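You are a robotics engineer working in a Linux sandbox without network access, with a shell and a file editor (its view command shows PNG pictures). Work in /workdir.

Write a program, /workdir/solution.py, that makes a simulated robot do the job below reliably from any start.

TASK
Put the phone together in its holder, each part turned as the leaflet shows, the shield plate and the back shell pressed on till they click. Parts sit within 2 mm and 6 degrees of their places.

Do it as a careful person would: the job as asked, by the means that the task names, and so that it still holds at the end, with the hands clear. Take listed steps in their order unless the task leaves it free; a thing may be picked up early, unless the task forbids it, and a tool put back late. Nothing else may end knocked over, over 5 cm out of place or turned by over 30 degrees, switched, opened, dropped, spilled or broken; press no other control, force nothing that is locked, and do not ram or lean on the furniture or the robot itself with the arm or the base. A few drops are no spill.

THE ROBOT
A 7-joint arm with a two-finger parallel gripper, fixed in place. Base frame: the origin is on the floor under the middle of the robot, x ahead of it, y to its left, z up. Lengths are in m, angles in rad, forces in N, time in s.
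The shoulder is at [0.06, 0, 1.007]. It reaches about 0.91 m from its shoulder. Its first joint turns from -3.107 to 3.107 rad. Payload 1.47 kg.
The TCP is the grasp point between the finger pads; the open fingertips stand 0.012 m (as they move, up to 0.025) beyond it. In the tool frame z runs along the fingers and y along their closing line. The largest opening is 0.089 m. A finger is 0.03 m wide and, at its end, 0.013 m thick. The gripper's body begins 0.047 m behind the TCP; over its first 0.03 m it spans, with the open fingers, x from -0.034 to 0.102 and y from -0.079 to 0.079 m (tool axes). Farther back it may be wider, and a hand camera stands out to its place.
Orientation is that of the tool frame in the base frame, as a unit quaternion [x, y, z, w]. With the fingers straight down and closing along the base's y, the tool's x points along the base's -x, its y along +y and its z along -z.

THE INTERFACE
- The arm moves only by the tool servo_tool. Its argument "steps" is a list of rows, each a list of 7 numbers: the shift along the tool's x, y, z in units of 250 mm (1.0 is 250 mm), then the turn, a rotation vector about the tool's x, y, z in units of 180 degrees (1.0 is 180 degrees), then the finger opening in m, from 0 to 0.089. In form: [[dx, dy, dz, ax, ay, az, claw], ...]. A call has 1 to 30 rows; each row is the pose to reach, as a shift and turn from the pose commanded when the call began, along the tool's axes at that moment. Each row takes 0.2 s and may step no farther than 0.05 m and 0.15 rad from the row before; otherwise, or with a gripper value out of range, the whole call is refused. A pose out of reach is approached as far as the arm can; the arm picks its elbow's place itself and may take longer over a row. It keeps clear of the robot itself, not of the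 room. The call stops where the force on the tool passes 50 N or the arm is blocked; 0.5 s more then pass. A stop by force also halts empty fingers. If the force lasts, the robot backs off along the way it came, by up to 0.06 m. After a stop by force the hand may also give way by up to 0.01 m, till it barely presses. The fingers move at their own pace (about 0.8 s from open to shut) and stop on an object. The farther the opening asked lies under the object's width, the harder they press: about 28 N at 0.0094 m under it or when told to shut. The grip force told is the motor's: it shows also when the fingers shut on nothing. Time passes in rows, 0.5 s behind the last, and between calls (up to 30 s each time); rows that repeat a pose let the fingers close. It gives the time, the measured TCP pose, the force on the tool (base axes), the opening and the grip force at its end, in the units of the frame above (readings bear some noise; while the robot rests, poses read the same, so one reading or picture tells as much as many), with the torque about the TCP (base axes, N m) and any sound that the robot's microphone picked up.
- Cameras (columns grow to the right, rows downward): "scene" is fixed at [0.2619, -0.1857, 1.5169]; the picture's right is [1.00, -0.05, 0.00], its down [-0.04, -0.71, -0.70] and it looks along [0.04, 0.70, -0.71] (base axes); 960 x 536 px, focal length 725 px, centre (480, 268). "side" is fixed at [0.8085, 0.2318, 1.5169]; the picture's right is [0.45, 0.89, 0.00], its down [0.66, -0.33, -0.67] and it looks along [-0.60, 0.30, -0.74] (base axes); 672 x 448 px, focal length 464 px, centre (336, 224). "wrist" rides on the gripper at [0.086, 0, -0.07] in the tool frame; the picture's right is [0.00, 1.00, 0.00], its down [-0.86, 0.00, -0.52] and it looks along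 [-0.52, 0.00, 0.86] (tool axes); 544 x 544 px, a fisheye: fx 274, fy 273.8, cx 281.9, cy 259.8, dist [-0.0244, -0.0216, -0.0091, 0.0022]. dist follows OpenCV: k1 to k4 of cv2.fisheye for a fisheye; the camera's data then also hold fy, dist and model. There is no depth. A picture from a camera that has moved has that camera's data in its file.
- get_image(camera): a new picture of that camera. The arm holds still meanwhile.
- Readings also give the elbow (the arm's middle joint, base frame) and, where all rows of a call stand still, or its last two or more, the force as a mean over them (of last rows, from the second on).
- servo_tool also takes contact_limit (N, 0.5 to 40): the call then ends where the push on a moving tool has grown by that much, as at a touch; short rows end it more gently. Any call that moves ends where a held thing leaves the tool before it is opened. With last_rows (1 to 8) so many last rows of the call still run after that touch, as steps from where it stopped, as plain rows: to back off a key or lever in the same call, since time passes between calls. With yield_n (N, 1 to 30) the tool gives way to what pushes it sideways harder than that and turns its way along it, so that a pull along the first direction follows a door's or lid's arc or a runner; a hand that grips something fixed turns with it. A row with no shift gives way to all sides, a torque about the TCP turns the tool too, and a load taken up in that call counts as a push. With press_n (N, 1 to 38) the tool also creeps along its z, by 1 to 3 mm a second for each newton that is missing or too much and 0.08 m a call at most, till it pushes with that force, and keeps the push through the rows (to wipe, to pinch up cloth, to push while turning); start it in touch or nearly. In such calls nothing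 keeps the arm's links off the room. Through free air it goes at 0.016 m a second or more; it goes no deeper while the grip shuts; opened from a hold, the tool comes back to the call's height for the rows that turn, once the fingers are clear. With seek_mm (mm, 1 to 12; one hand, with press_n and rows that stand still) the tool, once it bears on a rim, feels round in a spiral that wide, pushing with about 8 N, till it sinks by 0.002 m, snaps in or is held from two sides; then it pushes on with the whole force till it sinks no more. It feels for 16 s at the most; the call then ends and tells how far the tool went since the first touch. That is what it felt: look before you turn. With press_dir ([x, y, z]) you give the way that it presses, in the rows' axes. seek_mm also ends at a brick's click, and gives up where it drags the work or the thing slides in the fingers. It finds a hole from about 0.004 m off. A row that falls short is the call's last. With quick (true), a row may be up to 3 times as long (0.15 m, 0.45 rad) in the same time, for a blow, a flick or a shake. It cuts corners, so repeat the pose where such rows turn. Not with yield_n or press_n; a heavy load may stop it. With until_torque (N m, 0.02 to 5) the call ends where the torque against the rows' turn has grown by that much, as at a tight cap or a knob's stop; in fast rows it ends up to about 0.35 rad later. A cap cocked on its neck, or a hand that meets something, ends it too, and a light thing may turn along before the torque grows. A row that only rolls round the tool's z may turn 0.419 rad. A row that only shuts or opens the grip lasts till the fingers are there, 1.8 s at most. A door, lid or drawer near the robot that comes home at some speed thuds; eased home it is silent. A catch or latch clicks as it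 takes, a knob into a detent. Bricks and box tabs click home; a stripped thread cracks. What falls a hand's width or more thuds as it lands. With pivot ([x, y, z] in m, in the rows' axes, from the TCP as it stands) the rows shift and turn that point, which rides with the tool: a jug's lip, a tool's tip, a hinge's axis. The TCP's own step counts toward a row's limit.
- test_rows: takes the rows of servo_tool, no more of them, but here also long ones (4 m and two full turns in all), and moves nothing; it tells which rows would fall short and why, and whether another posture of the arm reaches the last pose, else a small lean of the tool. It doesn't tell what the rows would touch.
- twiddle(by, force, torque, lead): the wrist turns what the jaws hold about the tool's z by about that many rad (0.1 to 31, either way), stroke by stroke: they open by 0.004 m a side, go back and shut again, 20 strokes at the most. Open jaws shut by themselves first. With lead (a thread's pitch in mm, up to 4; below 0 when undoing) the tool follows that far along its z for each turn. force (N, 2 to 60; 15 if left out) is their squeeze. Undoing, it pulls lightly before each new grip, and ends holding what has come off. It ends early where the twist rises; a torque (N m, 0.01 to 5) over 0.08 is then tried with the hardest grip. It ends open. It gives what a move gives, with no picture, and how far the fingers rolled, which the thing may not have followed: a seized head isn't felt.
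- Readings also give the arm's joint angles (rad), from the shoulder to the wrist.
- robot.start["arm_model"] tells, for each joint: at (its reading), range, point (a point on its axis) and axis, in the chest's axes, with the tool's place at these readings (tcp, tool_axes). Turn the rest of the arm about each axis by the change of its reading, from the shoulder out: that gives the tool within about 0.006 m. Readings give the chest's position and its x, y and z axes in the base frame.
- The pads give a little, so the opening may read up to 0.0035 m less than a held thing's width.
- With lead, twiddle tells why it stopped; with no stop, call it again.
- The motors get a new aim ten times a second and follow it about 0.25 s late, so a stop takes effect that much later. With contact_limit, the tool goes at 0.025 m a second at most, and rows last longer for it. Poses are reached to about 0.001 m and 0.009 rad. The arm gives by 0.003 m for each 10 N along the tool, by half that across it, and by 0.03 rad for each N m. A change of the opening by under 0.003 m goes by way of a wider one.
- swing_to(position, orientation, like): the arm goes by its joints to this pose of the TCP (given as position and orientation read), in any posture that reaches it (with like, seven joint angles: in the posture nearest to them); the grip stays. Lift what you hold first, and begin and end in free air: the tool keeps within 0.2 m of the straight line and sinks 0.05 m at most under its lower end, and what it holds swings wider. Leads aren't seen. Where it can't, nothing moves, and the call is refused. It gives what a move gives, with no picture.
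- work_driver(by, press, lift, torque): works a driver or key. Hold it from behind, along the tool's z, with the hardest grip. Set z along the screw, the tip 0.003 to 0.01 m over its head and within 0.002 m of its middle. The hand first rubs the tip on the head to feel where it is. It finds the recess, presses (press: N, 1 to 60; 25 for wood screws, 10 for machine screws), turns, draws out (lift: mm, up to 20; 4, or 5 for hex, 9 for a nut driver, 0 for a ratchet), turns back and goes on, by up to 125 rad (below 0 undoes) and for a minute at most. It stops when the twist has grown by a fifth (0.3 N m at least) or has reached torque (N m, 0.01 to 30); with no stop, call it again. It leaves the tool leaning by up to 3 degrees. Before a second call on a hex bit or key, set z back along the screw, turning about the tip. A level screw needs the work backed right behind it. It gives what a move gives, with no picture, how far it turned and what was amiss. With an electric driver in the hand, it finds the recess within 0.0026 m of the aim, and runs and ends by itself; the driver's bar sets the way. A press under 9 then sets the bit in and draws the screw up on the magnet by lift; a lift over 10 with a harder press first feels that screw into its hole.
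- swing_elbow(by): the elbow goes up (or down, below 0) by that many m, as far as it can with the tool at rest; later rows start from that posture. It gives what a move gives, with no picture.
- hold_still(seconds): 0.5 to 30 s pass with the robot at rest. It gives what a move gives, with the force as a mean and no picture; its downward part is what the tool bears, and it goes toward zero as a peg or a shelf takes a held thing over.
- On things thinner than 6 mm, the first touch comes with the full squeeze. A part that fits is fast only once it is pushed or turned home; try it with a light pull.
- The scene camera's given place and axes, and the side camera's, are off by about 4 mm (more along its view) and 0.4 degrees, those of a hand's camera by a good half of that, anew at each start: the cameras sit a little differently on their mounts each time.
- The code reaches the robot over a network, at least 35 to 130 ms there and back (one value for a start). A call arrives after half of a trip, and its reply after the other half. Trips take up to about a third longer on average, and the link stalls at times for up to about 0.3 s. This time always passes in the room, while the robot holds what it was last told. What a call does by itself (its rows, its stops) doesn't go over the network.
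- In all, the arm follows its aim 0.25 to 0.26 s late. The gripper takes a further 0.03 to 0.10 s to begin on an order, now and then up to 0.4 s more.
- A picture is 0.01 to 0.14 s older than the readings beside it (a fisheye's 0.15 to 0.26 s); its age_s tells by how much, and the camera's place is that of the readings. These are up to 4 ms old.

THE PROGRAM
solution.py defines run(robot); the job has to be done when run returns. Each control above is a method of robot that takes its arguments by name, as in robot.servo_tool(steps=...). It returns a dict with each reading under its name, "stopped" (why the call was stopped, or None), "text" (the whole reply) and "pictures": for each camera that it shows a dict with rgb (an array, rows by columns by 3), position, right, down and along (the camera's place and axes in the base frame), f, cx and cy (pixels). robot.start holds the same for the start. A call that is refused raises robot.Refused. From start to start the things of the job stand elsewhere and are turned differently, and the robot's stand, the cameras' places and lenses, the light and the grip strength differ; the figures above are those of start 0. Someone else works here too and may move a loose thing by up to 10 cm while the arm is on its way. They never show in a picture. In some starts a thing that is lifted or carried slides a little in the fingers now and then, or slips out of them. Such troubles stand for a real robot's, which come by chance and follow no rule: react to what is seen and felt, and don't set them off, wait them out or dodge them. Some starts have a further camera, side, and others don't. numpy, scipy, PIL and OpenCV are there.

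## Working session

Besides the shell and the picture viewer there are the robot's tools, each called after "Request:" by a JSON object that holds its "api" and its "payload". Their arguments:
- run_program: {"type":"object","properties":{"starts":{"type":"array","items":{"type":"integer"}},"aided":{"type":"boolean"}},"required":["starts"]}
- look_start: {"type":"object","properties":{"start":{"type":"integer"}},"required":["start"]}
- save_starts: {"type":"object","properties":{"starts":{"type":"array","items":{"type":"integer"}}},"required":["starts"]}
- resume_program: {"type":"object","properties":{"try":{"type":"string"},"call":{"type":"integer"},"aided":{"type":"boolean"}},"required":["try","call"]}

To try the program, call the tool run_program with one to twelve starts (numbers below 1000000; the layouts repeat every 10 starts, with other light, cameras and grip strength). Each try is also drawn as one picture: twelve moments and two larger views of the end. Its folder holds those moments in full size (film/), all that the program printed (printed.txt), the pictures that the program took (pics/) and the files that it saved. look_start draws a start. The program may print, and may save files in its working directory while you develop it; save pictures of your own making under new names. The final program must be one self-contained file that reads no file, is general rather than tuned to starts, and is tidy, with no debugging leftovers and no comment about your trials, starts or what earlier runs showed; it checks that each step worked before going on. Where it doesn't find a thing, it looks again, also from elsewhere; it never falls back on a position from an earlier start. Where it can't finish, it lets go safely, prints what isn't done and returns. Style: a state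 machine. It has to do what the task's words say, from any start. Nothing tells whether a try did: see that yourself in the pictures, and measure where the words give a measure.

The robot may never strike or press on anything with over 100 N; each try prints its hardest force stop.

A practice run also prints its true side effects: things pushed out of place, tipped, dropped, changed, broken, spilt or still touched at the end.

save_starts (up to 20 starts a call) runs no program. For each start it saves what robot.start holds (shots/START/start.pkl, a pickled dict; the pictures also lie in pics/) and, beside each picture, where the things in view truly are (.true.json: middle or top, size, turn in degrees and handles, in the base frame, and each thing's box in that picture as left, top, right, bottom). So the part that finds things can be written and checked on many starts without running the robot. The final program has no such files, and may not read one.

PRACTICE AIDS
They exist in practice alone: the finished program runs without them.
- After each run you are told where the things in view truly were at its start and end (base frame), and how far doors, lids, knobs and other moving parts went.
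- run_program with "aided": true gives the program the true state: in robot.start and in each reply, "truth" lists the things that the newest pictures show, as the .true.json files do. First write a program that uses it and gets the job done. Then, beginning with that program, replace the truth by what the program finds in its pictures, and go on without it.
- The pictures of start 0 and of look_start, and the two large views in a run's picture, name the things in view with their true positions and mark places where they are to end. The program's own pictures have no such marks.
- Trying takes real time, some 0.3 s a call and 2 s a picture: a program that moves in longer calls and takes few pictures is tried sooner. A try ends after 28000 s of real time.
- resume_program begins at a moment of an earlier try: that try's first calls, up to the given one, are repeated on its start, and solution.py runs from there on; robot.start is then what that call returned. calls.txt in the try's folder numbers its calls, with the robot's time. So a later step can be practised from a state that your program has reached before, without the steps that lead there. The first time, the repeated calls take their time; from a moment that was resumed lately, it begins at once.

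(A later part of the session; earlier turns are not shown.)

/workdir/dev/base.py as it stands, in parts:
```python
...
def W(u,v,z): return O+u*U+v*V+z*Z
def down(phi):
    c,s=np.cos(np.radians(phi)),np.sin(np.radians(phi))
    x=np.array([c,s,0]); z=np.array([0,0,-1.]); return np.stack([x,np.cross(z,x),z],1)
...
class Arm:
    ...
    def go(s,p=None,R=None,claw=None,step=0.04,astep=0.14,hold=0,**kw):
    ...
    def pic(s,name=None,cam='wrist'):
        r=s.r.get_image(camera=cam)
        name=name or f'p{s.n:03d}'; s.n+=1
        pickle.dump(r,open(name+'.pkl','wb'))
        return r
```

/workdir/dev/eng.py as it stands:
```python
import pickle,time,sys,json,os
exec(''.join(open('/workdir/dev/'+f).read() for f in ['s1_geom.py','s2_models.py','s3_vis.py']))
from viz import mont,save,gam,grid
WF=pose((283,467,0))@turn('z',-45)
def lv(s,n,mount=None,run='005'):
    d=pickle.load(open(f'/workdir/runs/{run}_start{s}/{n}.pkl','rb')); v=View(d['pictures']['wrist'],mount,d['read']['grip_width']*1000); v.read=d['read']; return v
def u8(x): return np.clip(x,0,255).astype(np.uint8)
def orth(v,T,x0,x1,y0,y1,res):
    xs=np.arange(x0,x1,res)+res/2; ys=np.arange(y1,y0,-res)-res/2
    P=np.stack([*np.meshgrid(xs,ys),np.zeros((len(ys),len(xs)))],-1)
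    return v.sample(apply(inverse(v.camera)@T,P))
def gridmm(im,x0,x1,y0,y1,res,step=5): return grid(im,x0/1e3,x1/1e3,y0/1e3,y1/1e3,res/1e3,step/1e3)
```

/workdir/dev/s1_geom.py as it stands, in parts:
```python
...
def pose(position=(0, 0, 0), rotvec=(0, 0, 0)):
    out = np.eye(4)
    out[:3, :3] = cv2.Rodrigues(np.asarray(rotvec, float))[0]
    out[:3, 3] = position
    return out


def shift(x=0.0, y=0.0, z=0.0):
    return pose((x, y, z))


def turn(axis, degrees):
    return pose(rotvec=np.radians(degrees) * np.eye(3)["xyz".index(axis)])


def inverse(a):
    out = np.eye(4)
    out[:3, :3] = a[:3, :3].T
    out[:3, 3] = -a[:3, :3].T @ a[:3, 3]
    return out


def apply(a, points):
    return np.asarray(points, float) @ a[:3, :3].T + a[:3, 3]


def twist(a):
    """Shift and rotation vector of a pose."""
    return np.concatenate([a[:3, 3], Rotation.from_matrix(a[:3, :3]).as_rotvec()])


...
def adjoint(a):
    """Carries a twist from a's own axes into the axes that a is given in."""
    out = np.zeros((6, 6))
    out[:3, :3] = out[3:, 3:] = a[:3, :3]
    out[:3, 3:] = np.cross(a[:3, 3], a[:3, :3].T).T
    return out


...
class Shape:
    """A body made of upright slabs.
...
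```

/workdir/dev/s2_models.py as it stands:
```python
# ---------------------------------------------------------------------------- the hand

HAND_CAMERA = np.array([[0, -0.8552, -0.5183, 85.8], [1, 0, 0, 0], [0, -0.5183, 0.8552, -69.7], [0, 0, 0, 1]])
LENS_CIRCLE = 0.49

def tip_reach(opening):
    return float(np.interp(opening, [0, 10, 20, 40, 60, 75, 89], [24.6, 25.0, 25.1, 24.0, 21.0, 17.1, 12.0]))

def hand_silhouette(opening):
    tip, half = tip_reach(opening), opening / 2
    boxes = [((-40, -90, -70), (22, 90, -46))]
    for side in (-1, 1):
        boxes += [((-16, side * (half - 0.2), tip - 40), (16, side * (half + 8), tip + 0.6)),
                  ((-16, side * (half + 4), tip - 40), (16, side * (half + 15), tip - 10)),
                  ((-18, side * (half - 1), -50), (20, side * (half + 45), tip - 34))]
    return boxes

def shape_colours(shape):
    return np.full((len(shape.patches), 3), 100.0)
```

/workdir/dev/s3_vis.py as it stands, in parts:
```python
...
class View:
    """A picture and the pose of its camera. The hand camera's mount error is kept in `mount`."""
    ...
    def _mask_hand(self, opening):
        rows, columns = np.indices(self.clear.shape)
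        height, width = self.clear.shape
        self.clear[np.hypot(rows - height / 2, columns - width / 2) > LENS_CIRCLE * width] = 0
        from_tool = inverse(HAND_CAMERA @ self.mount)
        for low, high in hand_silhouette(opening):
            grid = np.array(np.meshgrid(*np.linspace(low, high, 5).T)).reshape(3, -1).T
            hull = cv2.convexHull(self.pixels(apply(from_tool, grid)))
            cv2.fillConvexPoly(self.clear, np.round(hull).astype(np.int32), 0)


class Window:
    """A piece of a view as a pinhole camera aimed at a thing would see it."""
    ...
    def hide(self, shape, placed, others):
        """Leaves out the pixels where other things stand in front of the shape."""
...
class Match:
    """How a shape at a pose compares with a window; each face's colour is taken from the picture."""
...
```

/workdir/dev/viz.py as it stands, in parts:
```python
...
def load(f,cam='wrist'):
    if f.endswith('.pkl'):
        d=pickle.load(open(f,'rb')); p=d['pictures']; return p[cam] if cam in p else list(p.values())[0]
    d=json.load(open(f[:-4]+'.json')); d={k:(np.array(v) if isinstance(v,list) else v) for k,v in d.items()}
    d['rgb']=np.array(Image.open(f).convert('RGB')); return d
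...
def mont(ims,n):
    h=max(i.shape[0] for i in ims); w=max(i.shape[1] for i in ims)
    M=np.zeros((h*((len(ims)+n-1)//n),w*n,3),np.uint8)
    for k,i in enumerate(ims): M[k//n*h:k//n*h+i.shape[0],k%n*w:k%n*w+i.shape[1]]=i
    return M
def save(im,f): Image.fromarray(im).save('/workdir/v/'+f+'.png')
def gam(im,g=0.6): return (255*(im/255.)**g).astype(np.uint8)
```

View /workdir/v/a.png

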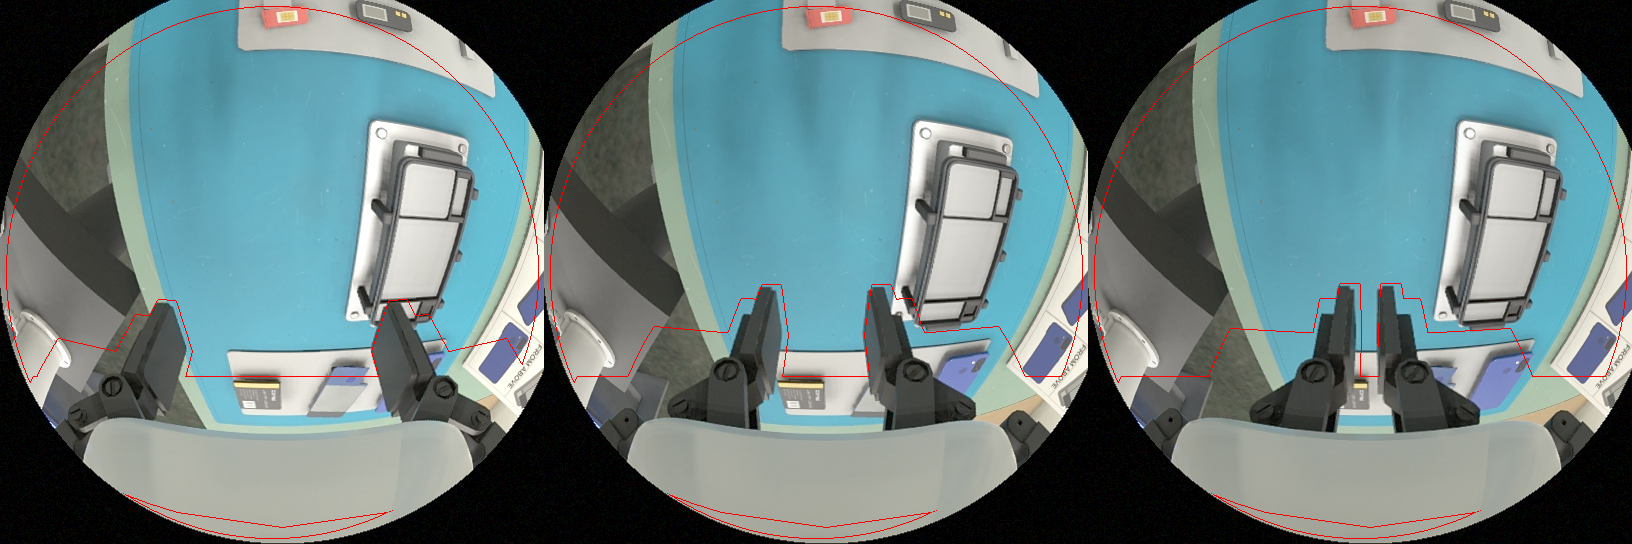

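```bash
cd /workdir/dev; python3 - <<'EOF'
s=open('s3_vis.py').read()
s=s.replace('''        height, width = self.clear.shape
        self.clear[np.hypot(rows - height / 2, columns - width / 2) > LENS_CIRCLE * width] = 0
''','''        rows, columns = (rows - self.data["cy"]) / self.data["f"], (columns - self.data["cx"]) / self.data["f"]
        self.clear[(np.hypot(rows, columns) > LENS_CIRCLE) | (rows > PALM_EDGE)] = 0
''')
s+='''def refine(shape, placed, views, steps=(2.5, 1.0), prior=None, others=(), rounds=8):
    """Moves a pose till the shape matches the views; returns it with the last matches.

    `prior` is a pose and the spread (mm, rad; in its own axes) that is allowed around it.
    """
    matches = []
    for step in steps:
        windows = [Window(view, shape, placed, 2.0 * step + 1, step) for view in views]
        for window in windows:
            if others:
                window.hide(shape, placed, others)
        for _ in range(rounds):
            matches = [Match(window, shape, placed) for window in windows]
            damping = np.diag([0.3] * 3 + [30.0] * 3)
            information = sum(m.information for m in matches) + damping
            gradient = sum(m.gradient for m in matches)
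            if prior is not None:
                stiffness = 1 / np.square(prior[1])
                information = information + np.diag(stiffness)
                gradient = gradient + stiffness * twist(inverse(placed) @ prior[0])
            change = 1.3 * np.linalg.solve(information, gradient)
            travel = np.abs(apply(pose(change[:3], change[3:]), shape.corners) - shape.corners).max()
            change *= min(1.0, 1.2 * step / max(travel, 1e-6))
            placed = placed @ pose(change[:3], change[3:])
            if travel < 0.04 * step ** 2:
                break
    return placed, matches


def calibrate(shape, placed, views, steps=(4.0, 2.0, 1.0), rounds=5):
    """Finds a level thing's pose and the hand camera's mount error from views all round it."""
    mount = views[0].mount
    for step in steps:
        windows = [Window(view, shape, placed, 2.0 * step + 2, step) for view in views]
        for _ in range(rounds):
            stiffness = 1 / np.square([50, 50, 50, 1e-4, 1e-4, 1, 3, 3, 3, 0.006, 0.006, 0.006])
            information = np.diag(stiffness)
            gradient = -stiffness * np.concatenate([np.zeros(6), twist(mount)])
            matches = [Match(window, shape, placed) for window in windows]
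            for view, match in zip(views, matches):
                chain = np.hstack([np.eye(6), -adjoint(inverse(placed) @ view.camera)])
                information += chain.T @ match.information @ chain
                gradient += chain.T @ match.gradient
            change = 1.2 * np.linalg.solve(information, gradient)
            placed, mount = placed @ pose(change[:3], change[3:6]), mount @ pose(change[6:9], change[9:])
            for view in views:
                view.mount = mount
            if np.abs(change[[0, 1, 2, 6, 7, 8]]).max() < 0.03 * step:
                break
    return placed, mount, matches


'''
open('s3_vis.py','w').write(s)
s=open('s2_models.py').read()
s=s.replace('''HAND_CAMERA = np.array([[0, -0.8552, -0.5183, 85.8], [1, 0, 0, 0], [0, -0.5183, 0.8552, -69.7], [0, 0, 0, 1]])
LENS_CIRCLE = 0.49''','''HAND_CAMERA = shift(85.7, 0, -70) @ turn("y", -31.16) @ turn("z", 90)
LENS_CIRCLE, PALM_EDGE = 1.02, 0.56''').replace("boxes = [((-40, -90, -70), (22, 90, -46))]","boxes = []").replace("((-18, side * (half - 1), -50), (20, side * (half + 45), tip - 34))","((-15, side * (half - 1), -50), (15, side * (half + 30), tip - 40))")
open('s2_models.py','w').write(s)
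EOF
cat > m0.py <<'EOF'
FR=[("rim",-66,66,-30,30,0,3,8),
("floor",-62.5,62.5,-26.5,26.5,3.02,3.02,3),
("rib",-66,66,-30,30,3,5.5,8),("hole",-62.3,62.3,-26.3,26.3,0,0,4),
("lip",-64.5,64.5,-28.5,28.5,5.5,8.8,6.5),("hole",-62.3,62.3,-26.3,26.3,0,0,4),
("rib",-27.8,-26.5,-26.3,26.3,3,7,0),
("rib",40.5,42,-26.3,26.3,3,7,0),
("rib",-62.3,-27.8,12,13.2,3,7,0),
("rib",42,62.3,12,13.2,3,7,0),
("rib",-62.3,-57.5,13.2,26.3,3,7,0),
("rib",-31,-27.8,13.2,26.3,3,7,0),
("rib",42,46.5,13.2,26.3,3,7,0),
("rib",57.5,62.3,13.2,26.3,3,7,0),
("pocket",46.5,57.5,13.2,26.3,3.05,3.05,0)]
EOF
cat > t1.py <<'EOF'
from eng import *
from m0 import FR
np.set_printoptions(precision=3,suppress=True,linewidth=150)
print(HAND_CAMERA)
sh=Shape(FR); out={}
for s in [1,5,0]:
    t=time.time()
    vs=[lv(s,f'c{i}') for i in range(7)]
    T,M,ms=calibrate(sh,WF@shift(z=768),vs)
    print(s,twist(inverse(WF)@T),twist(M)*[1,1,1,1e3,1e3,1e3],[round(m.unexplained/m.detail,2) for m in ms],time.time()-t)
    for v in vs:
        T2,_=refine(sh,T,[v],steps=(1,)); print('   ',twist(inverse(T)@T2)*[1,1,1,1e3,1e3,1e3])
    out[s]=T,M
    if s==1: 
        ws=[Window(v,sh,T,3) for v in vs]; ms=[Match(w,sh,T) for w in ws]
        save(mont([u8(x) for w,m in list(zip(ws,ms))[::2] for x in (w.rgb,m.drawn,128+2*m.error)],3),'a')
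pickle.dump(out,open('cal.pkl','wb'))
EOF
python3 t1.py
```

```text
[[  0.     -0.856  -0.517  85.7  ]
 [  1.      0.      0.      0.   ]
 [  0.     -0.517   0.856 -70.   ]
 [  0.      0.      0.      1.   ]]
1 [ -0.227  -0.209 767.174  -0.     -0.      0.002] [ 1.913  0.38  -1.031 -1.256  0.415  0.186] [np.float64(0.63), np.float64(0.62), np.float64(0.74), np.float64(0.47), np.float64(0.55), np.float64(0.58), np.float64(0.71)] 4.97719669342041
    [-0.066  0.195  0.366 -2.604  3.954 -1.162]
    [ 0.061  0.19   0.027  1.836 -0.093 -1.312]
    [ 0.211 -0.051 -0.453  3.817 -6.613 -2.382]
    [-0.057 -0.146  0.714 -0.833 16.719  2.564]
    [-0.13   0.005 -0.053 -4.049 -5.265  1.668]
    [  0.206  -0.002   0.281 -22.265  14.405  -1.15 ]
    [ 0.155 -0.058  0.047 -0.649 -3.413 -2.99 ]
5 [ -0.516  -0.582 766.62   -0.      0.001  -0.003] [-1.077 -1.912 -0.386 -1.417 -5.548  0.967] [np.float64(0.61), np.float64(0.65), np.float64(0.73), np.float64(0.44), np.float64(0.59), np.float64(0.63), np.float64(0.73)] 6.1082000732421875
    [ -0.174  -0.153  -0.234 -18.325   1.525  -1.01 ]
    [-0.138  0.242 -0.003 -0.025 -4.861 -2.471]
    [-0.006  0.139 -0.57   4.889 -7.761 -3.604]
    [-0.121 -0.303  1.212 -3.423 16.446  0.175]
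    [  0.396   0.008  -0.139 -15.913   1.308   1.29 ]
    [ -0.069   0.216   0.774 -19.062  12.447  -0.551]
    [ 0.297  0.388  0.549 -6.943  1.772 -1.127]
0 [ -0.224  -0.529 767.412  -0.      0.     -0.001] [-0.91   3.029 -1.986  4.57   4.312  0.368] [np.float64(0.54), np.float64(0.65), np.float64(0.69), np.float64(0.45), np.float64(0.54), np.float64(0.57), np.float64(0.67)] 6.484963417053223
    [ 0.031 -0.05   0.233 -1.64   6.172 -0.571]
    [ 0.21   0.091 -0.342 -3.8    0.531 -1.52 ]
    [-0.231  0.041 -0.128 -0.54  -5.74   0.558]
    [ 0.129  0.028  0.249  5.517 18.882  1.321]
    [ 0.014  0.11  -0.273 -1.193 -2.464  1.849]
    [  0.167  -0.063   0.168 -22.466  10.133  -0.471]
    [-0.17  -0.199  0.129  5.979  6.035 -6.531]
```

View /workdir/v/a.png

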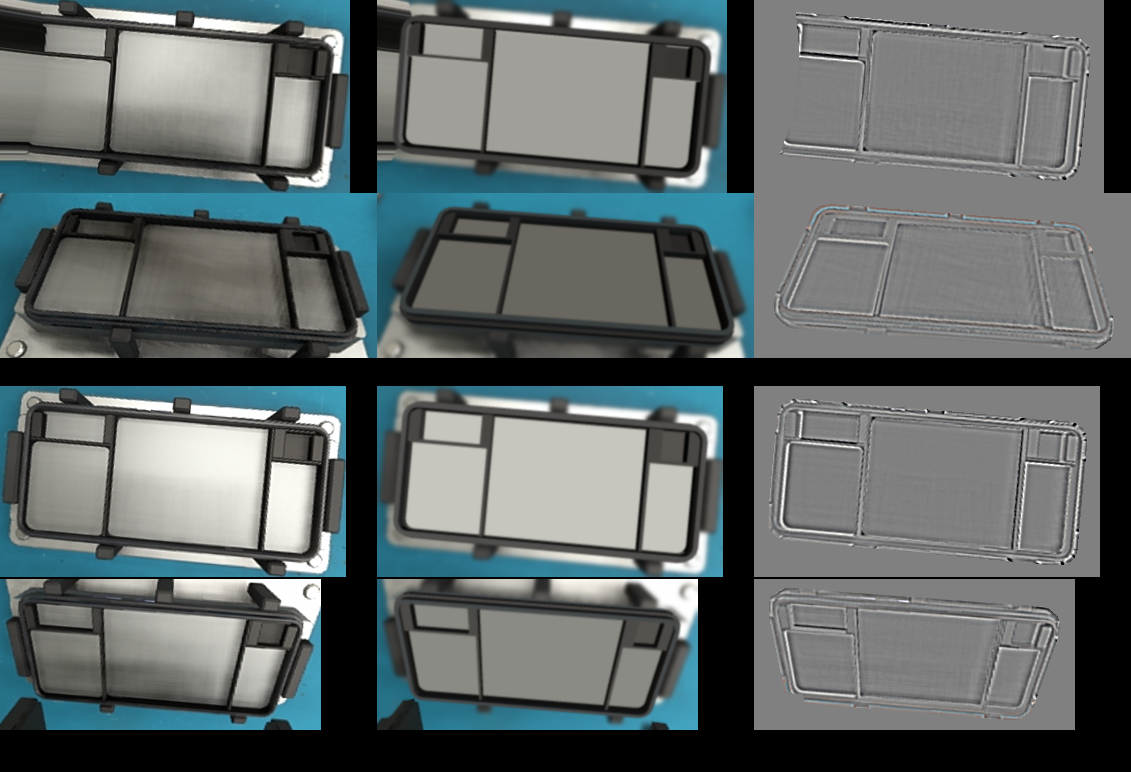

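```bash
cd /workdir/dev; cat > t2.py <<'EOF'
from eng import *
cal=pickle.load(open('cal.pkl','rb')); T,M=cal[1]
def L(run,n):
    return View(pickle.load(open(f'../runs/{run}_start1/{n}.pkl','rb'))['pictures']['wrist'],M,89)
ims=[]
for n,b in (('h01',(-75,-15,-38,38,0.1)),('h02',(15,75,-38,38,0.1))):
    ims.append(gridmm(gam(u8(orth(L('002',n),T@shift(z=7),*b)[0]),0.45),*b))
b=(15,75,0,38,0.1); b2=(-75,-15,0,38,0.1)
ims.append(np.vstack([gridmm(gam(u8(orth(L('002','h06'),T@shift(z=7),*bb)[0]),0.45),*bb) for bb in (b,b2)]))
save(mont(ims,3),'a')
EOF
python3 t2.py
```

```text
(no output)
```

View /workdir/v/a.png

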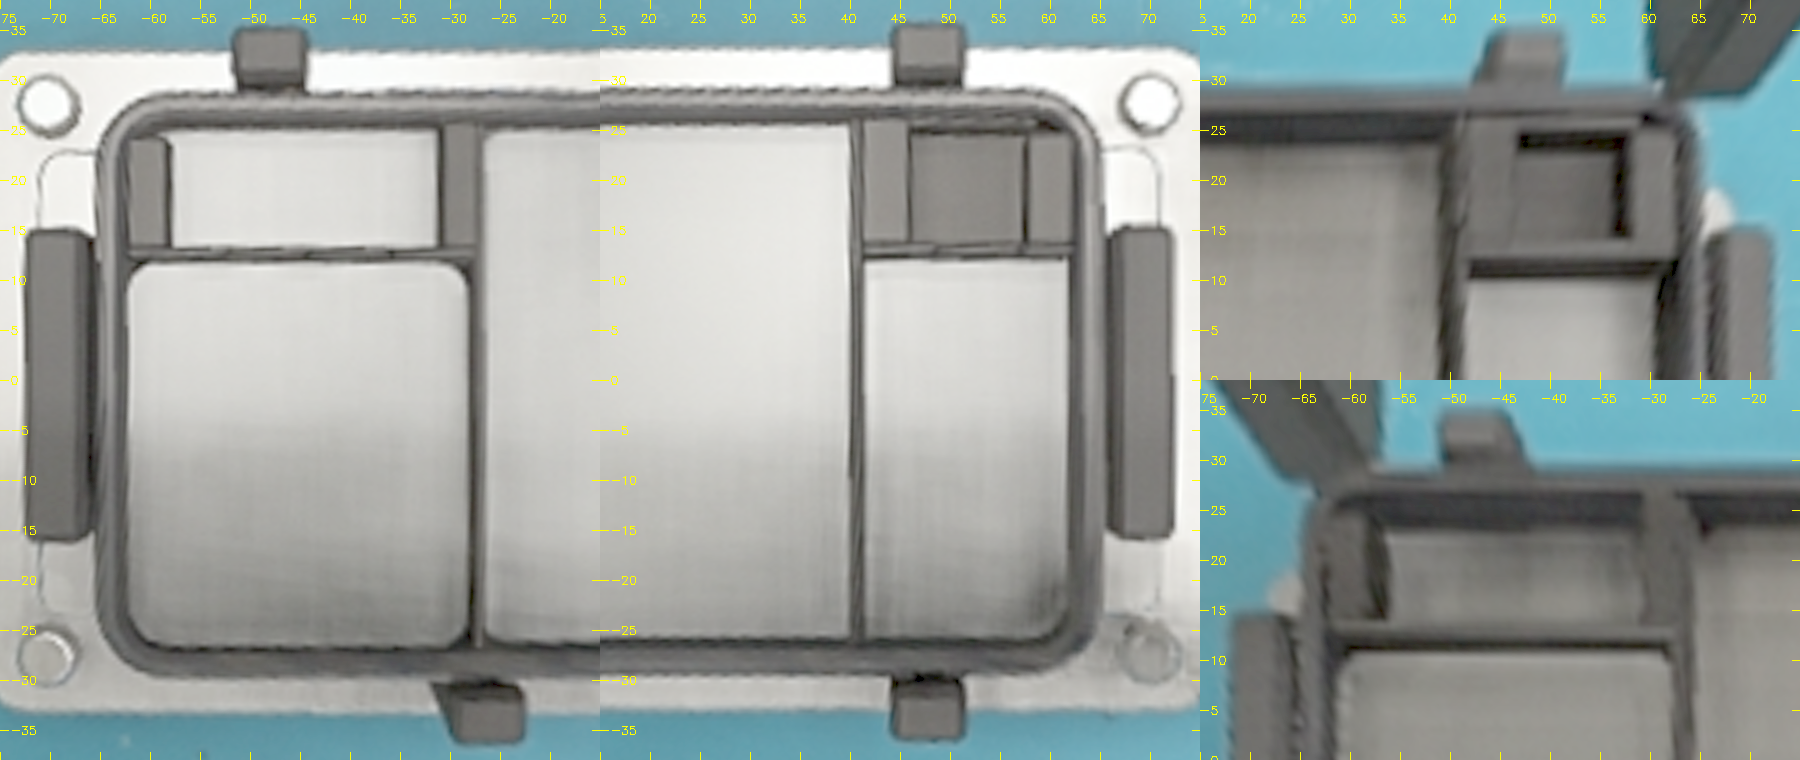

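```bash
cd /workdir/dev; cat > fitm.py <<'EOF'
from eng import *
np.set_printoptions(precision=3,suppress=True,linewidth=170)
def fit_model(build,P,groups,iters=3,free=None,mount=False,sig=0.7,pose_sig=None,d=0.15,verbose=True):
    """groups: list of dict(T=,views=,others=(), [prior=(T,sig)])"""
    free=free or list(P); P=dict(P); P0=dict(P); n=len(free); g=12 if mount else 6
    for it in range(iters):
        N=n+g*len(groups); H=np.zeros((N,N)); b=np.zeros(N)
        sh=Shape(build(P)); alts=[(Shape(build({**P,k:P[k]+d})),Shape(build({**P,k:P[k]-d}))) for k in free]
        tot=[]
        for gi,G in enumerate(groups):
            T=G['T']; o=n+g*gi
            for v in G['views']:
                w=Window(v,sh,T,3); 
                if G.get('others'): w.hide(sh,T,G['others'])
                m=Match(w,sh,T); tot.append(m.unexplained/max(m.detail,1e-6)); u=m.used
                if u.sum()<50: continue
                J=[]
                for a,c in alts:
                    ma,mc=Match(w,a,T),Match(w,c,T); J.append(-((ma.error-mc.error)*(ma.used&mc.used)[...,None])[u].ravel()/(2*d))
                L=sh.size.max()/2
                for k in range(6):
                    e=np.zeros(6); e[k]=d if k<3 else d/L*(3 if k<5 else 1)
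                    ma,mc=Match(w,sh,T@pose(e[:3],e[3:])),Match(w,sh,T@pose(-e[:3],-e[3:]))
                    J.append(-((ma.error-mc.error)*(ma.used&mc.used)[...,None])[u].ravel()/(2*e[k]))
                J=np.array(J).T
                if mount: J=np.hstack([J,-J[:,n:]@adjoint(inverse(T)@v.camera)])
                Wt=np.repeat(m.weight,3)/2000; idx=np.r_[0:n,o:o+g]
                H[np.ix_(idx,idx)]+=(J.T*Wt)@J; b[idx]+=(J.T*Wt)@m.error[u].ravel()
            Tp,sg=G.get('prior',(T,[5,5,5,.3,.3,.3])); st=1/np.square(sg)
            H[o:o+6,o:o+6]+=np.diag(st); b[o:o+6]+=st*twist(inverse(T)@Tp)
            if mount:
                st=1/np.square([3,3,3,.006,.006,.006]); H[o+6:o+12,o+6:o+12]+=np.diag(st); b[o+6:o+12]-=st*twist(G['views'][0].mount)
        H[:n,:n]+=np.eye(n)/sig**2; b[:n]+=np.array([P0[k]-P[k] for k in free])/sig**2*0.3
        x=np.linalg.solve(H,b)*1.3; sd=np.sqrt(np.diag(np.linalg.inv(H)))
        for i,k in enumerate(free): P[k]+=float(np.clip(x[i],-.7,.7))
        for gi,G in enumerate(groups):
            c=x[n+g*gi:n+g*gi+g]; G['T']=G['T']@pose(c[:3],c[3:6])
            if mount:
                M=G['views'][0].mount@pose(c[6:9],c[9:])
                for v in G['views']: v.mount=M
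        if verbose: print(it,'unexpl',np.mean(tot).round(3),'maxstep',np.abs(x[:n]).max().round(2),flush=True)
    print('dict('+','.join(f'{k}={P[k]:.2f}' for k in P)+')')
    print('sd',{k:round(float(s),2) for k,s in zip(free,sd) if s>0.12})
    return P
EOF
cat > m0.py <<'EOF'
FP=dict(ox=66,oy=30,orr=8,zb=5.3,lx=64.5,ly=28.5,lr=6.5,zl=8.8,ix=62.3,iy=26.3,ir=4,zf=2.5,zlog=4.5,zr=7,
 a0=-28,a1=-26.7,b0=40.2,b1=41.5,c0=12.1,c1=13.3,d0=12.4,d1=13.6,e0=-57.9,e1=-31,f0=46.2,f1=57.4,f2=25,zp=4,zs=7,rl=3,zc=2.5)
def frame(p):
    g=type('P',(),p)
    return [("rim",-g.ox,g.ox,-g.oy,g.oy,0,g.zb,g.orr),("hole",-g.ix,g.ix,-g.iy,g.iy,0,0,g.ir),
("lip",-g.lx,g.lx,-g.ly,g.ly,g.zb,g.zl,g.lr),("hole",-g.ix,g.ix,-g.iy,g.iy,0,0,g.ir),
("floor 1",-g.ix,g.a0,-g.iy,g.c0,g.zlog,g.zlog,g.rl),
("rib",-g.ix,g.a0,-g.iy,g.c0,g.zlog-.1,g.zlog-.1,0),
("floor 2",-g.ix,g.a0,g.c0,g.iy,g.zc,g.zc,0),
("floor 3",g.a0,g.b1,-g.iy,g.iy,g.zf,g.zf,0),
("floor 4",g.b1,g.ix,-g.iy,g.d1,g.zf,g.zf,0),
("rib",g.a0,g.a1,-g.iy,g.iy,1,g.zr,0),
("rib",g.b0,g.b1,-g.iy,g.iy,1,g.zr,0),
("rib",-g.ix,g.a0,g.c0,g.c1,1,g.zr,0),
("rib",-g.ix,g.e0,g.c1,g.iy,1,g.zs,0),
("rib",g.e1,g.a0,g.c1,g.iy,1,g.zs,0),
("rib",g.b1,g.ix,g.d0,g.iy,1,g.zr,0),("hole",g.f0,g.f1,g.d1,g.f2,0,0,0),
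("pocket",g.f0,g.f1,g.d1,g.f2,g.zp,g.zp,0)]
EOF
cat > t3.py <<'EOF'
from fitm import *
from m0 import *
cv2.setNumThreads(1)
cal=pickle.load(open('cal.pkl','rb'))
def L(run,n,M): return View(pickle.load(open(f'../runs/{run}_start1/{n}.pkl','rb'))['pictures']['wrist'],M,89)
G=[]
T,M=cal[1]; G.append(dict(T=T,views=[lv(1,f'c{i}',M) for i in (1,2,3,4,5,6)]+[L('002',n,M) for n in ('h00','h03','h10')]+[L('004','s2',M)],prior=(WF@shift(z=768),[3,3,3,1e-4,1e-4,.1])))
for s in (5,):
    T,M=cal[s]; G.append(dict(T=T,views=[lv(s,f'c{i}',M) for i in range(7)],prior=(WF@shift(z=768),[3,3,3,1e-4,1e-4,.1])))
P=fit_model(frame,FP,G,iters=4,mount=True)
for g in G: print(twist(inverse(WF)@g['T']),twist(g['views'][0].mount)*[1,1,1,1e3,1e3,1e3])
pickle.dump(P,open('frameP.pkl','wb'))
EOF
export OMP_NUM_THREADS=1 OPENBLAS_NUM_THREADS=1; time python3 t3.py
```

```text
0 unexpl 0.594 maxstep 0.46
1 unexpl 0.524 maxstep 0.42
2 unexpl 0.504 maxstep 0.28
Still running in the background as job /tmp/bash_jobs.1000/30ff78b58870 (pid 1516).
```

```bash
cat /tmp/bash_jobs.1000/30ff78b58870/stdout; cd /workdir/dev; cat > t4.py <<'EOF'
from fitm import *
from m0 import *
P=pickle.load(open('frameP.pkl','rb')); sh=Shape(frame(P)); out={}
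for s in range(10):
    t=time.time()
    vs=[lv(s,f'c{i}') for i in range(7)]
    T,M,ms=calibrate(sh,WF@shift(z=768),vs)
    print(s,twist(inverse(WF)@T)*[1,1,1,1e3,1e3,1e3],twist(M)*[1,1,1,1e3,1e3,1e3],np.array([round(m.unexplained/m.detail,2) for m in ms]),round(time.time()-t,1))
    if s in (1,5,8):
      for v in vs:
        T2,_=refine(sh,T,[v],steps=(1,),prior=(T,[5,5,5,1e-4,1e-4,1])); print('   ',(twist(inverse(T)@T2)*[1,1,1,1e3,1e3,1e3])[[0,1,2,5]],end='')
      print()
    out[s]=T,M
pickle.dump(out,open('cal.pkl','wb'))
EOF
export OMP_NUM_THREADS=1 OPENBLAS_NUM_THREADS=1; python3 t4.py
```

```text
0 unexpl 0.594 maxstep 0.46
1 unexpl 0.524 maxstep 0.42
2 unexpl 0.504 maxstep 0.28
3 unexpl 0.494 maxstep 0.17
dict(ox=65.87,oy=29.91,orr=8.12,zb=4.85,lx=64.19,ly=28.36,lr=6.39,zl=7.78,ix=62.48,iy=26.61,ir=4.30,zf=2.03,zlog=3.99,zr=6.72,a0=-27.93,a1=-26.60,b0=40.16,b1=41.35,c0=12.50,c1=13.85,d0=12.50,d1=14.04,e0=-58.16,e1=-30.95,f0=46.68,f1=57.61,f2=24.97,zp=3.79,zs=6.83,rl=3.24,zc=1.88)
sd {}
[ -0.     -0.203 768.038  -0.      0.      0.004] [ 2.091  0.528 -1.129 -0.546  0.42  -1.902]
[ -0.41   -0.578 767.221  -0.      0.     -0.004] [-1.431 -1.75  -0.368 -0.123 -3.422  2.959]
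0 [  0.011  -0.504 767.96    0.039   0.092  -0.387] [-0.944  2.582 -1.996  1.815  4.191  1.139] [0.43 0.49 0.52 0.32 0.4  0.46 0.6 ] 5.2
1 [ -0.016  -0.13  767.802   0.522  -0.627   1.44 ] [ 1.37   0.082 -1.003 -2.997  3.732  2.765] [0.49 0.47 0.56 0.35 0.42 0.44 0.56] 7.0
    [-0.094  0.158  0.311 -0.26 ]    [-0.017  0.141  0.142 -0.763]    [ 0.209 -0.266 -0.072 -0.9  ]    [-0.124 -0.036  0.436  0.027]    [-0.163 -0.05   0.009  1.406]    [ 0.183 -0.011 -0.192  0.015]    [ 0.113 -0.141  0.107 -2.088]
2 [ -0.156  -0.317 768.493   0.121   0.238   0.787] [ 2.857  0.412 -4.355 -2.269  4.765  3.772] [0.58 0.59 0.52 0.36 0.45 0.53 0.62] 6.8
3 [ -0.135  -0.245 768.558   0.344   0.711   4.509] [-1.911 -1.248  4.221 -1.097 -1.965 -6.206] [0.49 0.55 0.66 0.37 0.46 0.53 0.65] 8.0
4 [ -0.273  -0.566 767.248  -0.073   0.199  -0.528] [ 3.037  0.961 -3.05  -2.756 -2.162 -1.952] [0.5  0.49 0.51 0.4  0.44 0.46 0.61] 5.9
5 [ -0.341  -0.582 767.447  -0.3     0.862  -2.606] [-1.199 -1.812 -0.373 -0.693 -4.83   1.535] [0.52 0.53 0.51 0.35 0.46 0.5  0.58] 7.1
    [-0.164 -0.128 -0.396 -0.938]    [-0.142  0.266  0.145 -2.49 ]    [ 0.051  0.004 -0.316 -1.35 ]    [-0.142 -0.158  0.797 -0.972]    [ 0.336 -0.045  0.023  0.606]    [-0.116  0.236  0.573 -0.588]    [0.285 0.293 0.438 3.167]
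6 [ -0.115  -0.582 768.361   0.126   0.797  -7.481] [ 2.214  0.494  0.175  2.323 -4.778 13.726] [0.54 0.6  0.69 0.37 0.44 0.45 0.64] 6.8
7 [  0.029  -0.198 768.548   0.216   0.023   1.588] [-1.419  0.067 -3.735  5.925  1.773 -4.733] [0.46 0.46 0.47 0.34 0.41 0.45 0.51] 5.5
8 [ -0.162  -0.875 768.002  -0.03    0.453   2.229] [ 1.401 -3.662  2.913  1.051 -4.531  2.138] [0.69 0.64 0.62 0.36 0.5  0.53 0.65] 6.3
    [-0.374 -0.259 -0.095 -0.816]    [ 0.075  0.375  0.059 -2.988]    [ 0.07   0.413 -0.584 -0.63 ]    [0.039 0.118 0.116 0.733]    [0.115 0.213 0.029 0.269]    [ 0.044 -0.084 -0.114 -0.358]    [-0.189 -0.137  0.571 -0.691]
9 [  0.029  -0.356 768.629   0.149   0.223  -0.683] [ 3.443  0.118 -1.252  5.853  0.504  3.98 ] [0.63 0.53 0.53 0.33 0.4  0.44 0.51] 5.7
```

```bash
cd /workdir/dev; cat > ex5.py <<'EOF'
def run(robot):
    a=Arm(robot)
    def snap(name,r):
        g=a.pic(name); g['read']=r; g['cmd']=(a.p,a.R); pickle.dump(g,open(name+'.pkl','wb'))
    a.go(W(0,-0.03,0.95),down(135)); R=down(45); p=W(0,-0.05,0.825)
    a.go(p,R)
    k=0
    for d in [(0.03,0,0),(-0.03,0,0),(0,0.03,0),(0,-0.03,0),(0,0,0.03),(0.002,0,0),(-0.002,0,0)]:
        a.go(p+np.array(d),R); r=a.go(p,R); snap(f'r{k}a',r); r=robot.hold_still(seconds=1.0); snap(f'r{k}b',r); k+=1
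    r=robot.hold_still(seconds=5.0); snap(f'r{k}a',r); r=a.go(p,R); snap(f'r{k}b',r); k+=1
    for d in (0.0002,0.0004,0.0006,0.0008,0.0010,0.0008,0.0006,0.0004,0.0002,0):
        r=a.go(p+np.array([d,0,0]),R); print(d,r['position'],r['orientation'])
    for d in (0.0002,0.0004,0.0006,0.0008,0.0010,0.0008,0.0006,0.0004,0.0002,0):
        r=a.go(p+np.array([0,d,d]),R); print(d,r['position'],r['orientation'])
EOF
cd ..; cat dev/base.py dev/ex5.py > solution.py
```

```text
(no output)
```

Request:
{"api": "run_program", "payload": {"starts": [5]}}

```text
start 5: the program ran to its end; ended at 49 s after 61 calls; force stops 0; side effects: none; picture: runs/006_start5/film.png
truly, at the start (base frame, m): logic board middle [0.144, 0.661, 0.754], turned -44.0 degrees; camera block middle [0.175, 0.59, 0.748], turned -39.0 degrees; port board middle [0.081, 0.618, 0.755], turned -40.0 degrees; small loudspeaker middle [0.133, 0.57, 0.751], turned -45.0 degrees; pouch cell middle [0.341, 0.236, 0.756], turned -45.0 degrees; sim carrier middle [0.095, 0.512, 0.755], turned -45.0 degrees; shield plate middle [0.402, 0.294, 0.755], turned -42.0 degrees; back shell middle [0.469, 0.37, 0.756], turned -46.0 degrees; empty phone frame middle [0.283, 0.467, 0.772], turned -45.0 degrees
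truly, at the end (base frame, m): logic board middle [0.144, 0.661, 0.754], turned -44.0 degrees; camera block middle [0.175, 0.59, 0.748], turned -39.0 degrees; port board middle [0.081, 0.618, 0.755], turned -40.0 degrees; coin motor middle [0.077, 0.559, 0.747], turned -68.0 degrees; small loudspeaker middle [0.133, 0.57, 0.751], turned -45.0 degrees; pouch cell middle [0.341, 0.236, 0.756], turned -45.0 degrees; sim carrier middle [0.095, 0.512, 0.755], turned -45.0 degrees; shield plate middle [0.402, 0.294, 0.755], turned -42.0 degrees; back shell middle [0.469, 0.37, 0.756], turned -46.0 degrees; empty phone frame middle [0.283, 0.467, 0.772], turned -45.0 degrees; leaflet middle [0.487, 0.664, 0.873], turned -37.0 degrees
0.0002 [0.2477, 0.4314, 0.8244] [0.924, 0.384, 0.0, -0.001]
0.0004 [0.2487, 0.4317, 0.8245] [0.924, 0.384, 0.0, -0.001]
0.0006 [0.2488, 0.4317, 0.8244] [0.924, 0.384, 0.0, -0.001]
0.0008 [0.2488, 0.4317, 0.8244] [0.924, 0.384, 0.0, -0.001]
0.001 [0.2491, 0.4308, 0.8255] [0.924, 0.384, 0.0, -0.001]
0.0008 [0.2486, 0.4317, 0.8255] [0.924, 0.384, 0.0, -0.001]
0.0006 [0.2487, 0.4316, 0.8255] [0.924, 0.384, 0.0, -0.001]
0.0004 [0.2487, 0.4316, 0.8255] [0.924, 0.384, 0.0, -0.001]
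0.0002 [0.2487, 0.4316, 0.8255] [0.924, 0.384, 0.0, -0.001]
0 [0.2475, 0.4313, 0.8255] [0.924, 0.384, 0.0, -0.001]
0.0002 [0.2476, 0.4313, 0.8255] [0.924, 0.384, 0.0, -0.001]
0.0004 [0.2473, 0.4322, 0.8254] [0.924, 0.384, 0.0, -0.001]
0.0006 [0.2474, 0.4321, 0.8254] [0.924, 0.384, 0.0, -0.001]
0.0008 [0.2484, 0.4326, 0.8265] [0.924, 0.384, 0.0, -0.001]
0.001 [0.2483, 0.4326, 0.8265] [0.924, 0.384, 0.0, -0.001]
0.0008 [0.2483, 0.4326, 0.8265] [0.924, 0.384, 0.0, -0.001]
0.0006 [0.2483, 0.4326, 0.8265] [0.924, 0.384, 0.0, -0.001]
0.0004 [0.248, 0.4324, 0.8252] [0.924, 0.384, 0.0, -0.001]
0.0002 [0.2481, 0.4324, 0.8253] [0.924, 0.384, 0.0, -0.001]
0 [0.2481, 0.4324, 0.8253] [0.924, 0.384, 0.0, -0.001]
```

```bash
cd /workdir/dev; cat > t5.py <<'EOF'
from fitm import *
from m0 import *
P=pickle.load(open('frameP.pkl','rb')); sh=Shape(frame(P)); T,M=pickle.load(open('cal.pkl','rb'))[5]
k=np.array([1,1,1,1e3,1e3,1e3]); np.set_printoptions(precision=2)
for i in range(8):
  for c in 'ab':
    d=pickle.load(open(f'../runs/006_start5/r{i}{c}.pkl','rb')); v=lv(5,f'r{i}{c}',M,'006')
    C=np.eye(4); C[:3,3]=d['cmd'][0]*1e3; C[:3,:3]=d['cmd'][1]
    Rd=pose(1000*np.array(v.read['position']),Rotation.from_quat(v.read['orientation']).as_rotvec())
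    T2,_=refine(sh,T,[v],steps=(1,1),prior=(T,[5,5,5,1e-4,1e-4,1]))
    print(i,c,'read',twist(inverse(C)@Rd)*k,'told',twist(inverse(C)@v.told@inverse(HAND_CAMERA))*k,'frame',(twist(inverse(T)@T2)*k)[[0,1,2,5]])
EOF
export OMP_NUM_THREADS=1 OPENBLAS_NUM_THREADS=1; python3 t5.py
```

```text
0 a read [ 0.22  1.27 -1.1  -2.93 -3.38 -0.49] told [ 0.07  1.04 -0.96 -1.15 -4.19 -1.29] frame [-0.08 -0.73  0.05  0.83]
0 b read [ 0.15  0.78 -1.5  -2.16 -5.23 -0.49] told [ 0.17  0.86 -1.31 -0.4  -4.75 -1.41] frame [0.18 0.   0.25 0.76]
1 a read [ 1.7   0.21 -3.1  -0.32 -4.46 -0.49] told [ 1.59  0.68 -2.79  0.01 -5.72 -2.17] frame [-0.37  0.7   1.59  1.82]
1 b read [ 1.28  0.78 -2.7  -2.16 -5.23 -0.49] told [ 1.21  0.78 -2.64 -0.4  -5.13 -1.37] frame [ 0.18 -0.11  0.33  0.19]
2 a read [ 0.22  0.71 -0.8  -0.32 -4.46 -0.49] told [ 0.06  0.93 -0.67  0.66 -4.28 -1.5 ] frame [-0.21 -1.32 -0.37  1.77]
2 b read [ 0.64  0.85 -1.   -2.16 -5.23 -0.49] told [ 0.43  0.98 -0.74 -0.21 -5.16 -1.35] frame [ 0.28 -0.05  0.26  0.51]
3 a read [-0.06  0.14 -2.8  -4.01 -5.99 -0.49] told [-0.41  0.14 -3.01 -1.28 -5.96 -1.38] frame [-0.12  1.34  0.69 -0.42]
3 b read [-0.35  0.28 -2.9  -2.16 -5.23 -0.49] told [-0.62  0.34 -3.03 -0.41 -5.   -1.11] frame [ 0.27 -0.2   0.54  0.01]
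4 a read [-0.2   0.   -1.   -0.76  1.85 -2.34] told [-0.46  0.01 -0.67  2.01  0.38 -1.8 ] frame [0.14 0.43 0.88 0.44]
4 b read [-0.49  0.   -1.    1.85  0.76 -2.34] told [-0.42 -0.11 -0.94  2.72  1.92 -1.82] frame [0.15 0.12 0.27 0.87]
5 a read [-0.28  0.35 -0.4   1.85  0.76 -2.34] told [-0.21  0.29 -0.43  2.68  1.99 -2.23] frame [-0.02 -0.06  0.33  0.92]
5 b read [-0.2   0.42 -0.4   1.85  0.76 -2.34] told [-0.14  0.32 -0.34  2.69  1.89 -1.84] frame [0.06 0.08 0.28 0.68]
6 a read [-0.06  0.28  0.6   1.85  0.76 -2.34] told [-0.5   0.4   0.55  2.54  1.77 -1.76] frame [ 0.24 -0.15  0.41  0.49]
6 b read [-0.13  0.21  0.6   1.85  0.76 -2.34] told [-0.49  0.28  0.56  2.42  1.89 -1.99] frame [ 0.17 -0.18  0.41  0.49]
7 a read [-0.13  0.21  0.6   1.85  0.76 -2.34] told [-0.49  0.28  0.56  2.42  1.89 -1.99] frame [ 0.17 -0.18  0.41  0.46]
7 b read [-0.13  0.21  0.6   1.85  0.76 -2.34] told [-0.49  0.29  0.56  2.42  1.89 -2.02] frame [ 0.16 -0.19  0.41  0.4 ]
```

```bash
cd /workdir/dev; cat > ex6.py <<'EOF'
def run(robot):
    a=Arm(robot); log=[]
    def rec(tag,r): log.append((tag,a.p.copy(),a.R.copy(),r['position'],r['orientation'],r['joint angles'],r['clock'],r['elbow']))
    a.go(W(0,-0.03,0.95),down(135)); R=down(135); p=W(0,0,0.825)
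    rec('s',a.go(p,R,hold=3))
    for ax in range(3):
        for d in list(range(0,20))+list(range(20,-1,-1)):
            rec(f'x{ax}',a.go(p+np.eye(3)[ax]*d*0.0002,R))
    rng=np.random.default_rng(0)
    for k in range(12):
        q=p+rng.uniform(-0.01,0.01,3)
        rec('g',a.go(q,R,step=0.004)); rec('h',robot.hold_still(seconds=1)); rec('i',a.go(q,R)); rec('j',a.go(q,R,hold=5))
    pickle.dump((log,robot.start['arm_model']),open('log.pkl','wb'))
EOF
cd ..; cat dev/base.py dev/ex6.py > solution.py
```

```text
(no output)
```

Request:
{"api": "run_program", "payload": {"starts": [5], "aided": true}}

```text
start 5: the program ran to its end; ended at 163 s after 173 calls; force stops 0; side effects: none; picture: runs/007_start5/film.png
truly, at the start (base frame, m): logic board middle [0.144, 0.661, 0.754], turned -44.0 degrees; camera block middle [0.175, 0.59, 0.748], turned -39.0 degrees; port board middle [0.081, 0.618, 0.755], turned -40.0 degrees; small loudspeaker middle [0.133, 0.57, 0.751], turned -45.0 degrees; pouch cell middle [0.341, 0.236, 0.756], turned -45.0 degrees; sim carrier middle [0.095, 0.512, 0.755], turned -45.0 degrees; shield plate middle [0.402, 0.294, 0.755], turned -42.0 degrees; back shell middle [0.469, 0.37, 0.756], turned -46.0 degrees; empty phone frame middle [0.283, 0.467, 0.772], turned -45.0 degrees
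truly, at the end (base frame, m): logic board middle [0.144, 0.661, 0.754], turned -44.0 degrees; camera block middle [0.175, 0.59, 0.748], turned -39.0 degrees; port board middle [0.081, 0.618, 0.755], turned -40.0 degrees; small loudspeaker middle [0.133, 0.57, 0.751], turned -45.0 degrees; pouch cell middle [0.341, 0.236, 0.756], turned -45.0 degrees; sim carrier middle [0.095, 0.512, 0.755], turned -45.0 degrees; shield plate middle [0.402, 0.294, 0.755], turned -42.0 degrees; back shell middle [0.469, 0.37, 0.756], turned -46.0 degrees; empty phone frame middle [0.283, 0.467, 0.772], turned -45.0 degrees; leaflet middle [0.487, 0.664, 0.873], turned -37.0 degrees
```

```bash
cd /workdir/dev; python3 -c "
import pickle,numpy as np
np.set_printoptions(precision=1,suppress=True,linewidth=150)
log,am=pickle.load(open('../runs/007_start5/log.pkl','rb'))
j0=np.array(log[0][5]); p0=log[0][1]; prev=None
for t,p,R,pos,q,j,c,e in log[:84]+log[124:148]:
    dj=np.round((np.array(j)-j0)*1e3).astype(int)
    if prev is None or (dj!=prev).any() or t in 'ghij': print(t,(p-p0)*1e3,(pos-p0)*1e3,dj)
    prev=dj
"
```

```text
s [0. 0. 0.] [-0.5 -0.1  2.2] [0 0 0 0 0 0 0]
x0 [0.2 0.  0. ] [0.4 0.4 2.3] [ 0  1  0 -3  0  1 -2]
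x0 [0.6 0.  0. ] [0.2 0.4 1.1] [-2  3  0 -1  0  0 -2]
x0 [0.8 0.  0. ] [ 1.7 -0.2  1.2] [-3  5  0 -1  2  0 -5]
x0 [1. 0. 0.] [ 1.6 -0.2  1.1] [-3  5  0 -3  2  0 -5]
x0 [1.2 0.  0. ] [ 1.6 -0.2  1.1] [-3  5  0 -1  2  0 -5]
x0 [1.6 0.  0. ] [ 0.6 -0.7  0.1] [-3  3  2  2  2 -6 -4]
x0 [1.8 0.  0. ] [ 1.4 -0.3  0.2] [-3  7  2 -1  2 -4 -5]
x0 [3.2 0.  0. ] [ 2.5 -0.1  0.2] [-5  8  2 -5  2 -2 -7]
x0 [3.6 0.  0. ] [ 2.8 -1.   0. ] [-7  7  2 -1  2 -4 -7]
x0 [3.4 0.  0. ] [2.4 0.3 0.2] [-5  8  2 -5  2 -2 -7]
x0 [1.6 0.  0. ] [1.  0.7 0.1] [-3  8  4 -3  0 -4 -4]
x0 [1.4 0.  0. ] [1.  0.6 0.2] [-3  7  4 -3  2 -4 -4]
x0 [0.4 0.  0. ] [0. 0. 0.] [-3  5  4  0  0 -4 -2]
x1 [0.  1.8 0. ] [0.7 1.4 0.3] [-3  8  4 -7  2 -2 -2]
x1 [0.  2.2 0. ] [0.  2.3 0.2] [-3 10  5 -8  2 -2  0]
x1 [0. 3. 0.] [ 0.2  2.4 -1.1] [-3 14  5 -8  2 -4  0]
x1 [0.  2.8 0. ] [0.1 2.1 0.2] [-3 10  5 -8  0 -2  0]
x1 [0. 2. 0.] [ 0.7  1.2 -0.1] [-5  8  5 -5  0 -2 -2]
x1 [0.  1.2 0. ] [ 0.1  0.1 -0.3] [-5  5  5  0  0 -6 -2]
x1 [0. 1. 0.] [ 0.2  0.7 -0.3] [-5  7  5 -1  0 -4 -2]
x1 [0.  0.8 0. ] [0.2 0.2 0.8] [-5  5  5 -3 -2 -2  0]
x1 [0.  0.6 0. ] [ 0.6 -0.4 -0.3] [-7  5  5  0  0 -6 -2]
x1 [0. 0. 0.] [0.4 0.7 0.2] [-5  7  5 -1  0 -4  0]
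g [ 2.7 -4.6 -9.2] [ 2.9 -4.8 -9.1] [-19  14  12  18   2 -30 -10]
h [ 2.7 -4.6 -9.2] [ 2.8 -4.8 -9.3] [-19  14  12  20   2 -32 -10]
i [ 2.7 -4.6 -9.2] [ 2.8 -4.8 -9.3] [-19  14  12  20   2 -32 -10]
j [ 2.7 -4.6 -9.2] [ 2.8 -4.8 -9.3] [-19  14  12  20   2 -32 -10]
g [-9.7  6.3  8.3] [-10.1   6.1   8.9] [  2  -9  21 -10 -14  17  31]
h [-9.7  6.3  8.3] [-9.8  6.   8.6] [  2  -9  21 -12 -14  19  31]
i [-9.7  6.3  8.3] [-9.8  6.1  8.6] [  2  -9  21 -12 -14  17  31]
j [-9.7  6.3  8.3] [-9.8  6.1  8.6] [  2  -9  21 -12 -14  17  31]
g [2.1 4.6 0.9] [2.4 4.2 1.3] [-21  15  21 -21  -7   5   3]
h [2.1 4.6 0.9] [2.2 4.3 1.3] [-21  15  21 -21  -7   5   3]
i [2.1 4.6 0.9] [2.2 4.3 1.3] [-21  15  21 -21  -7   5   3]
j [2.1 4.6 0.9] [2.2 4.3 1.3] [-21  15  21 -21  -7   5   3]
g [ 8.7  6.3 -9.9] [  9.    6.5 -10.7] [  2  54 -14 -36  26 -14 -28]
h [ 8.7  6.3 -9.9] [  8.9   6.4 -10.4] [  2  54 -14 -35  26 -14 -28]
i [ 8.7  6.3 -9.9] [  8.9   6.4 -10.5] [  2  54 -16 -35  26 -14 -28]
j [ 8.7  6.3 -9.9] [  8.9   6.4 -10.4] [  2  54 -14 -35  26 -14 -28]
g [ 7.1 -9.3  4.6] [ 7.3 -9.7  4.4] [  2 -18 -23  21   5  -2 -26]
h [ 7.1 -9.3  4.6] [ 7.2 -9.4  4.3] [  2 -16 -23  20   5  -2 -26]
i [ 7.1 -9.3  4.6] [ 7.2 -9.4  4.3] [  2 -16 -23  20   5  -2 -26]
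j [ 7.1 -9.3  4.6] [ 7.3 -9.4  4.3] [  2 -16 -23  20   5  -2 -26]
g [-6.5  7.3  0.8] [-6.3  7.6  0.6] [ 19  15  -3 -17   5   3  12]
h [-6.5  7.3  0.8] [-6.2  7.6  0.6] [ 19  17  -3 -17   5   3  12]
i [-6.5  7.3  0.8] [-6.2  7.6  0.6] [ 19  17  -3 -17   5   3  12]
j [-6.5  7.3  0.8] [-6.2  7.6  0.6] [ 19  17  -3 -17   5   3  12]
```

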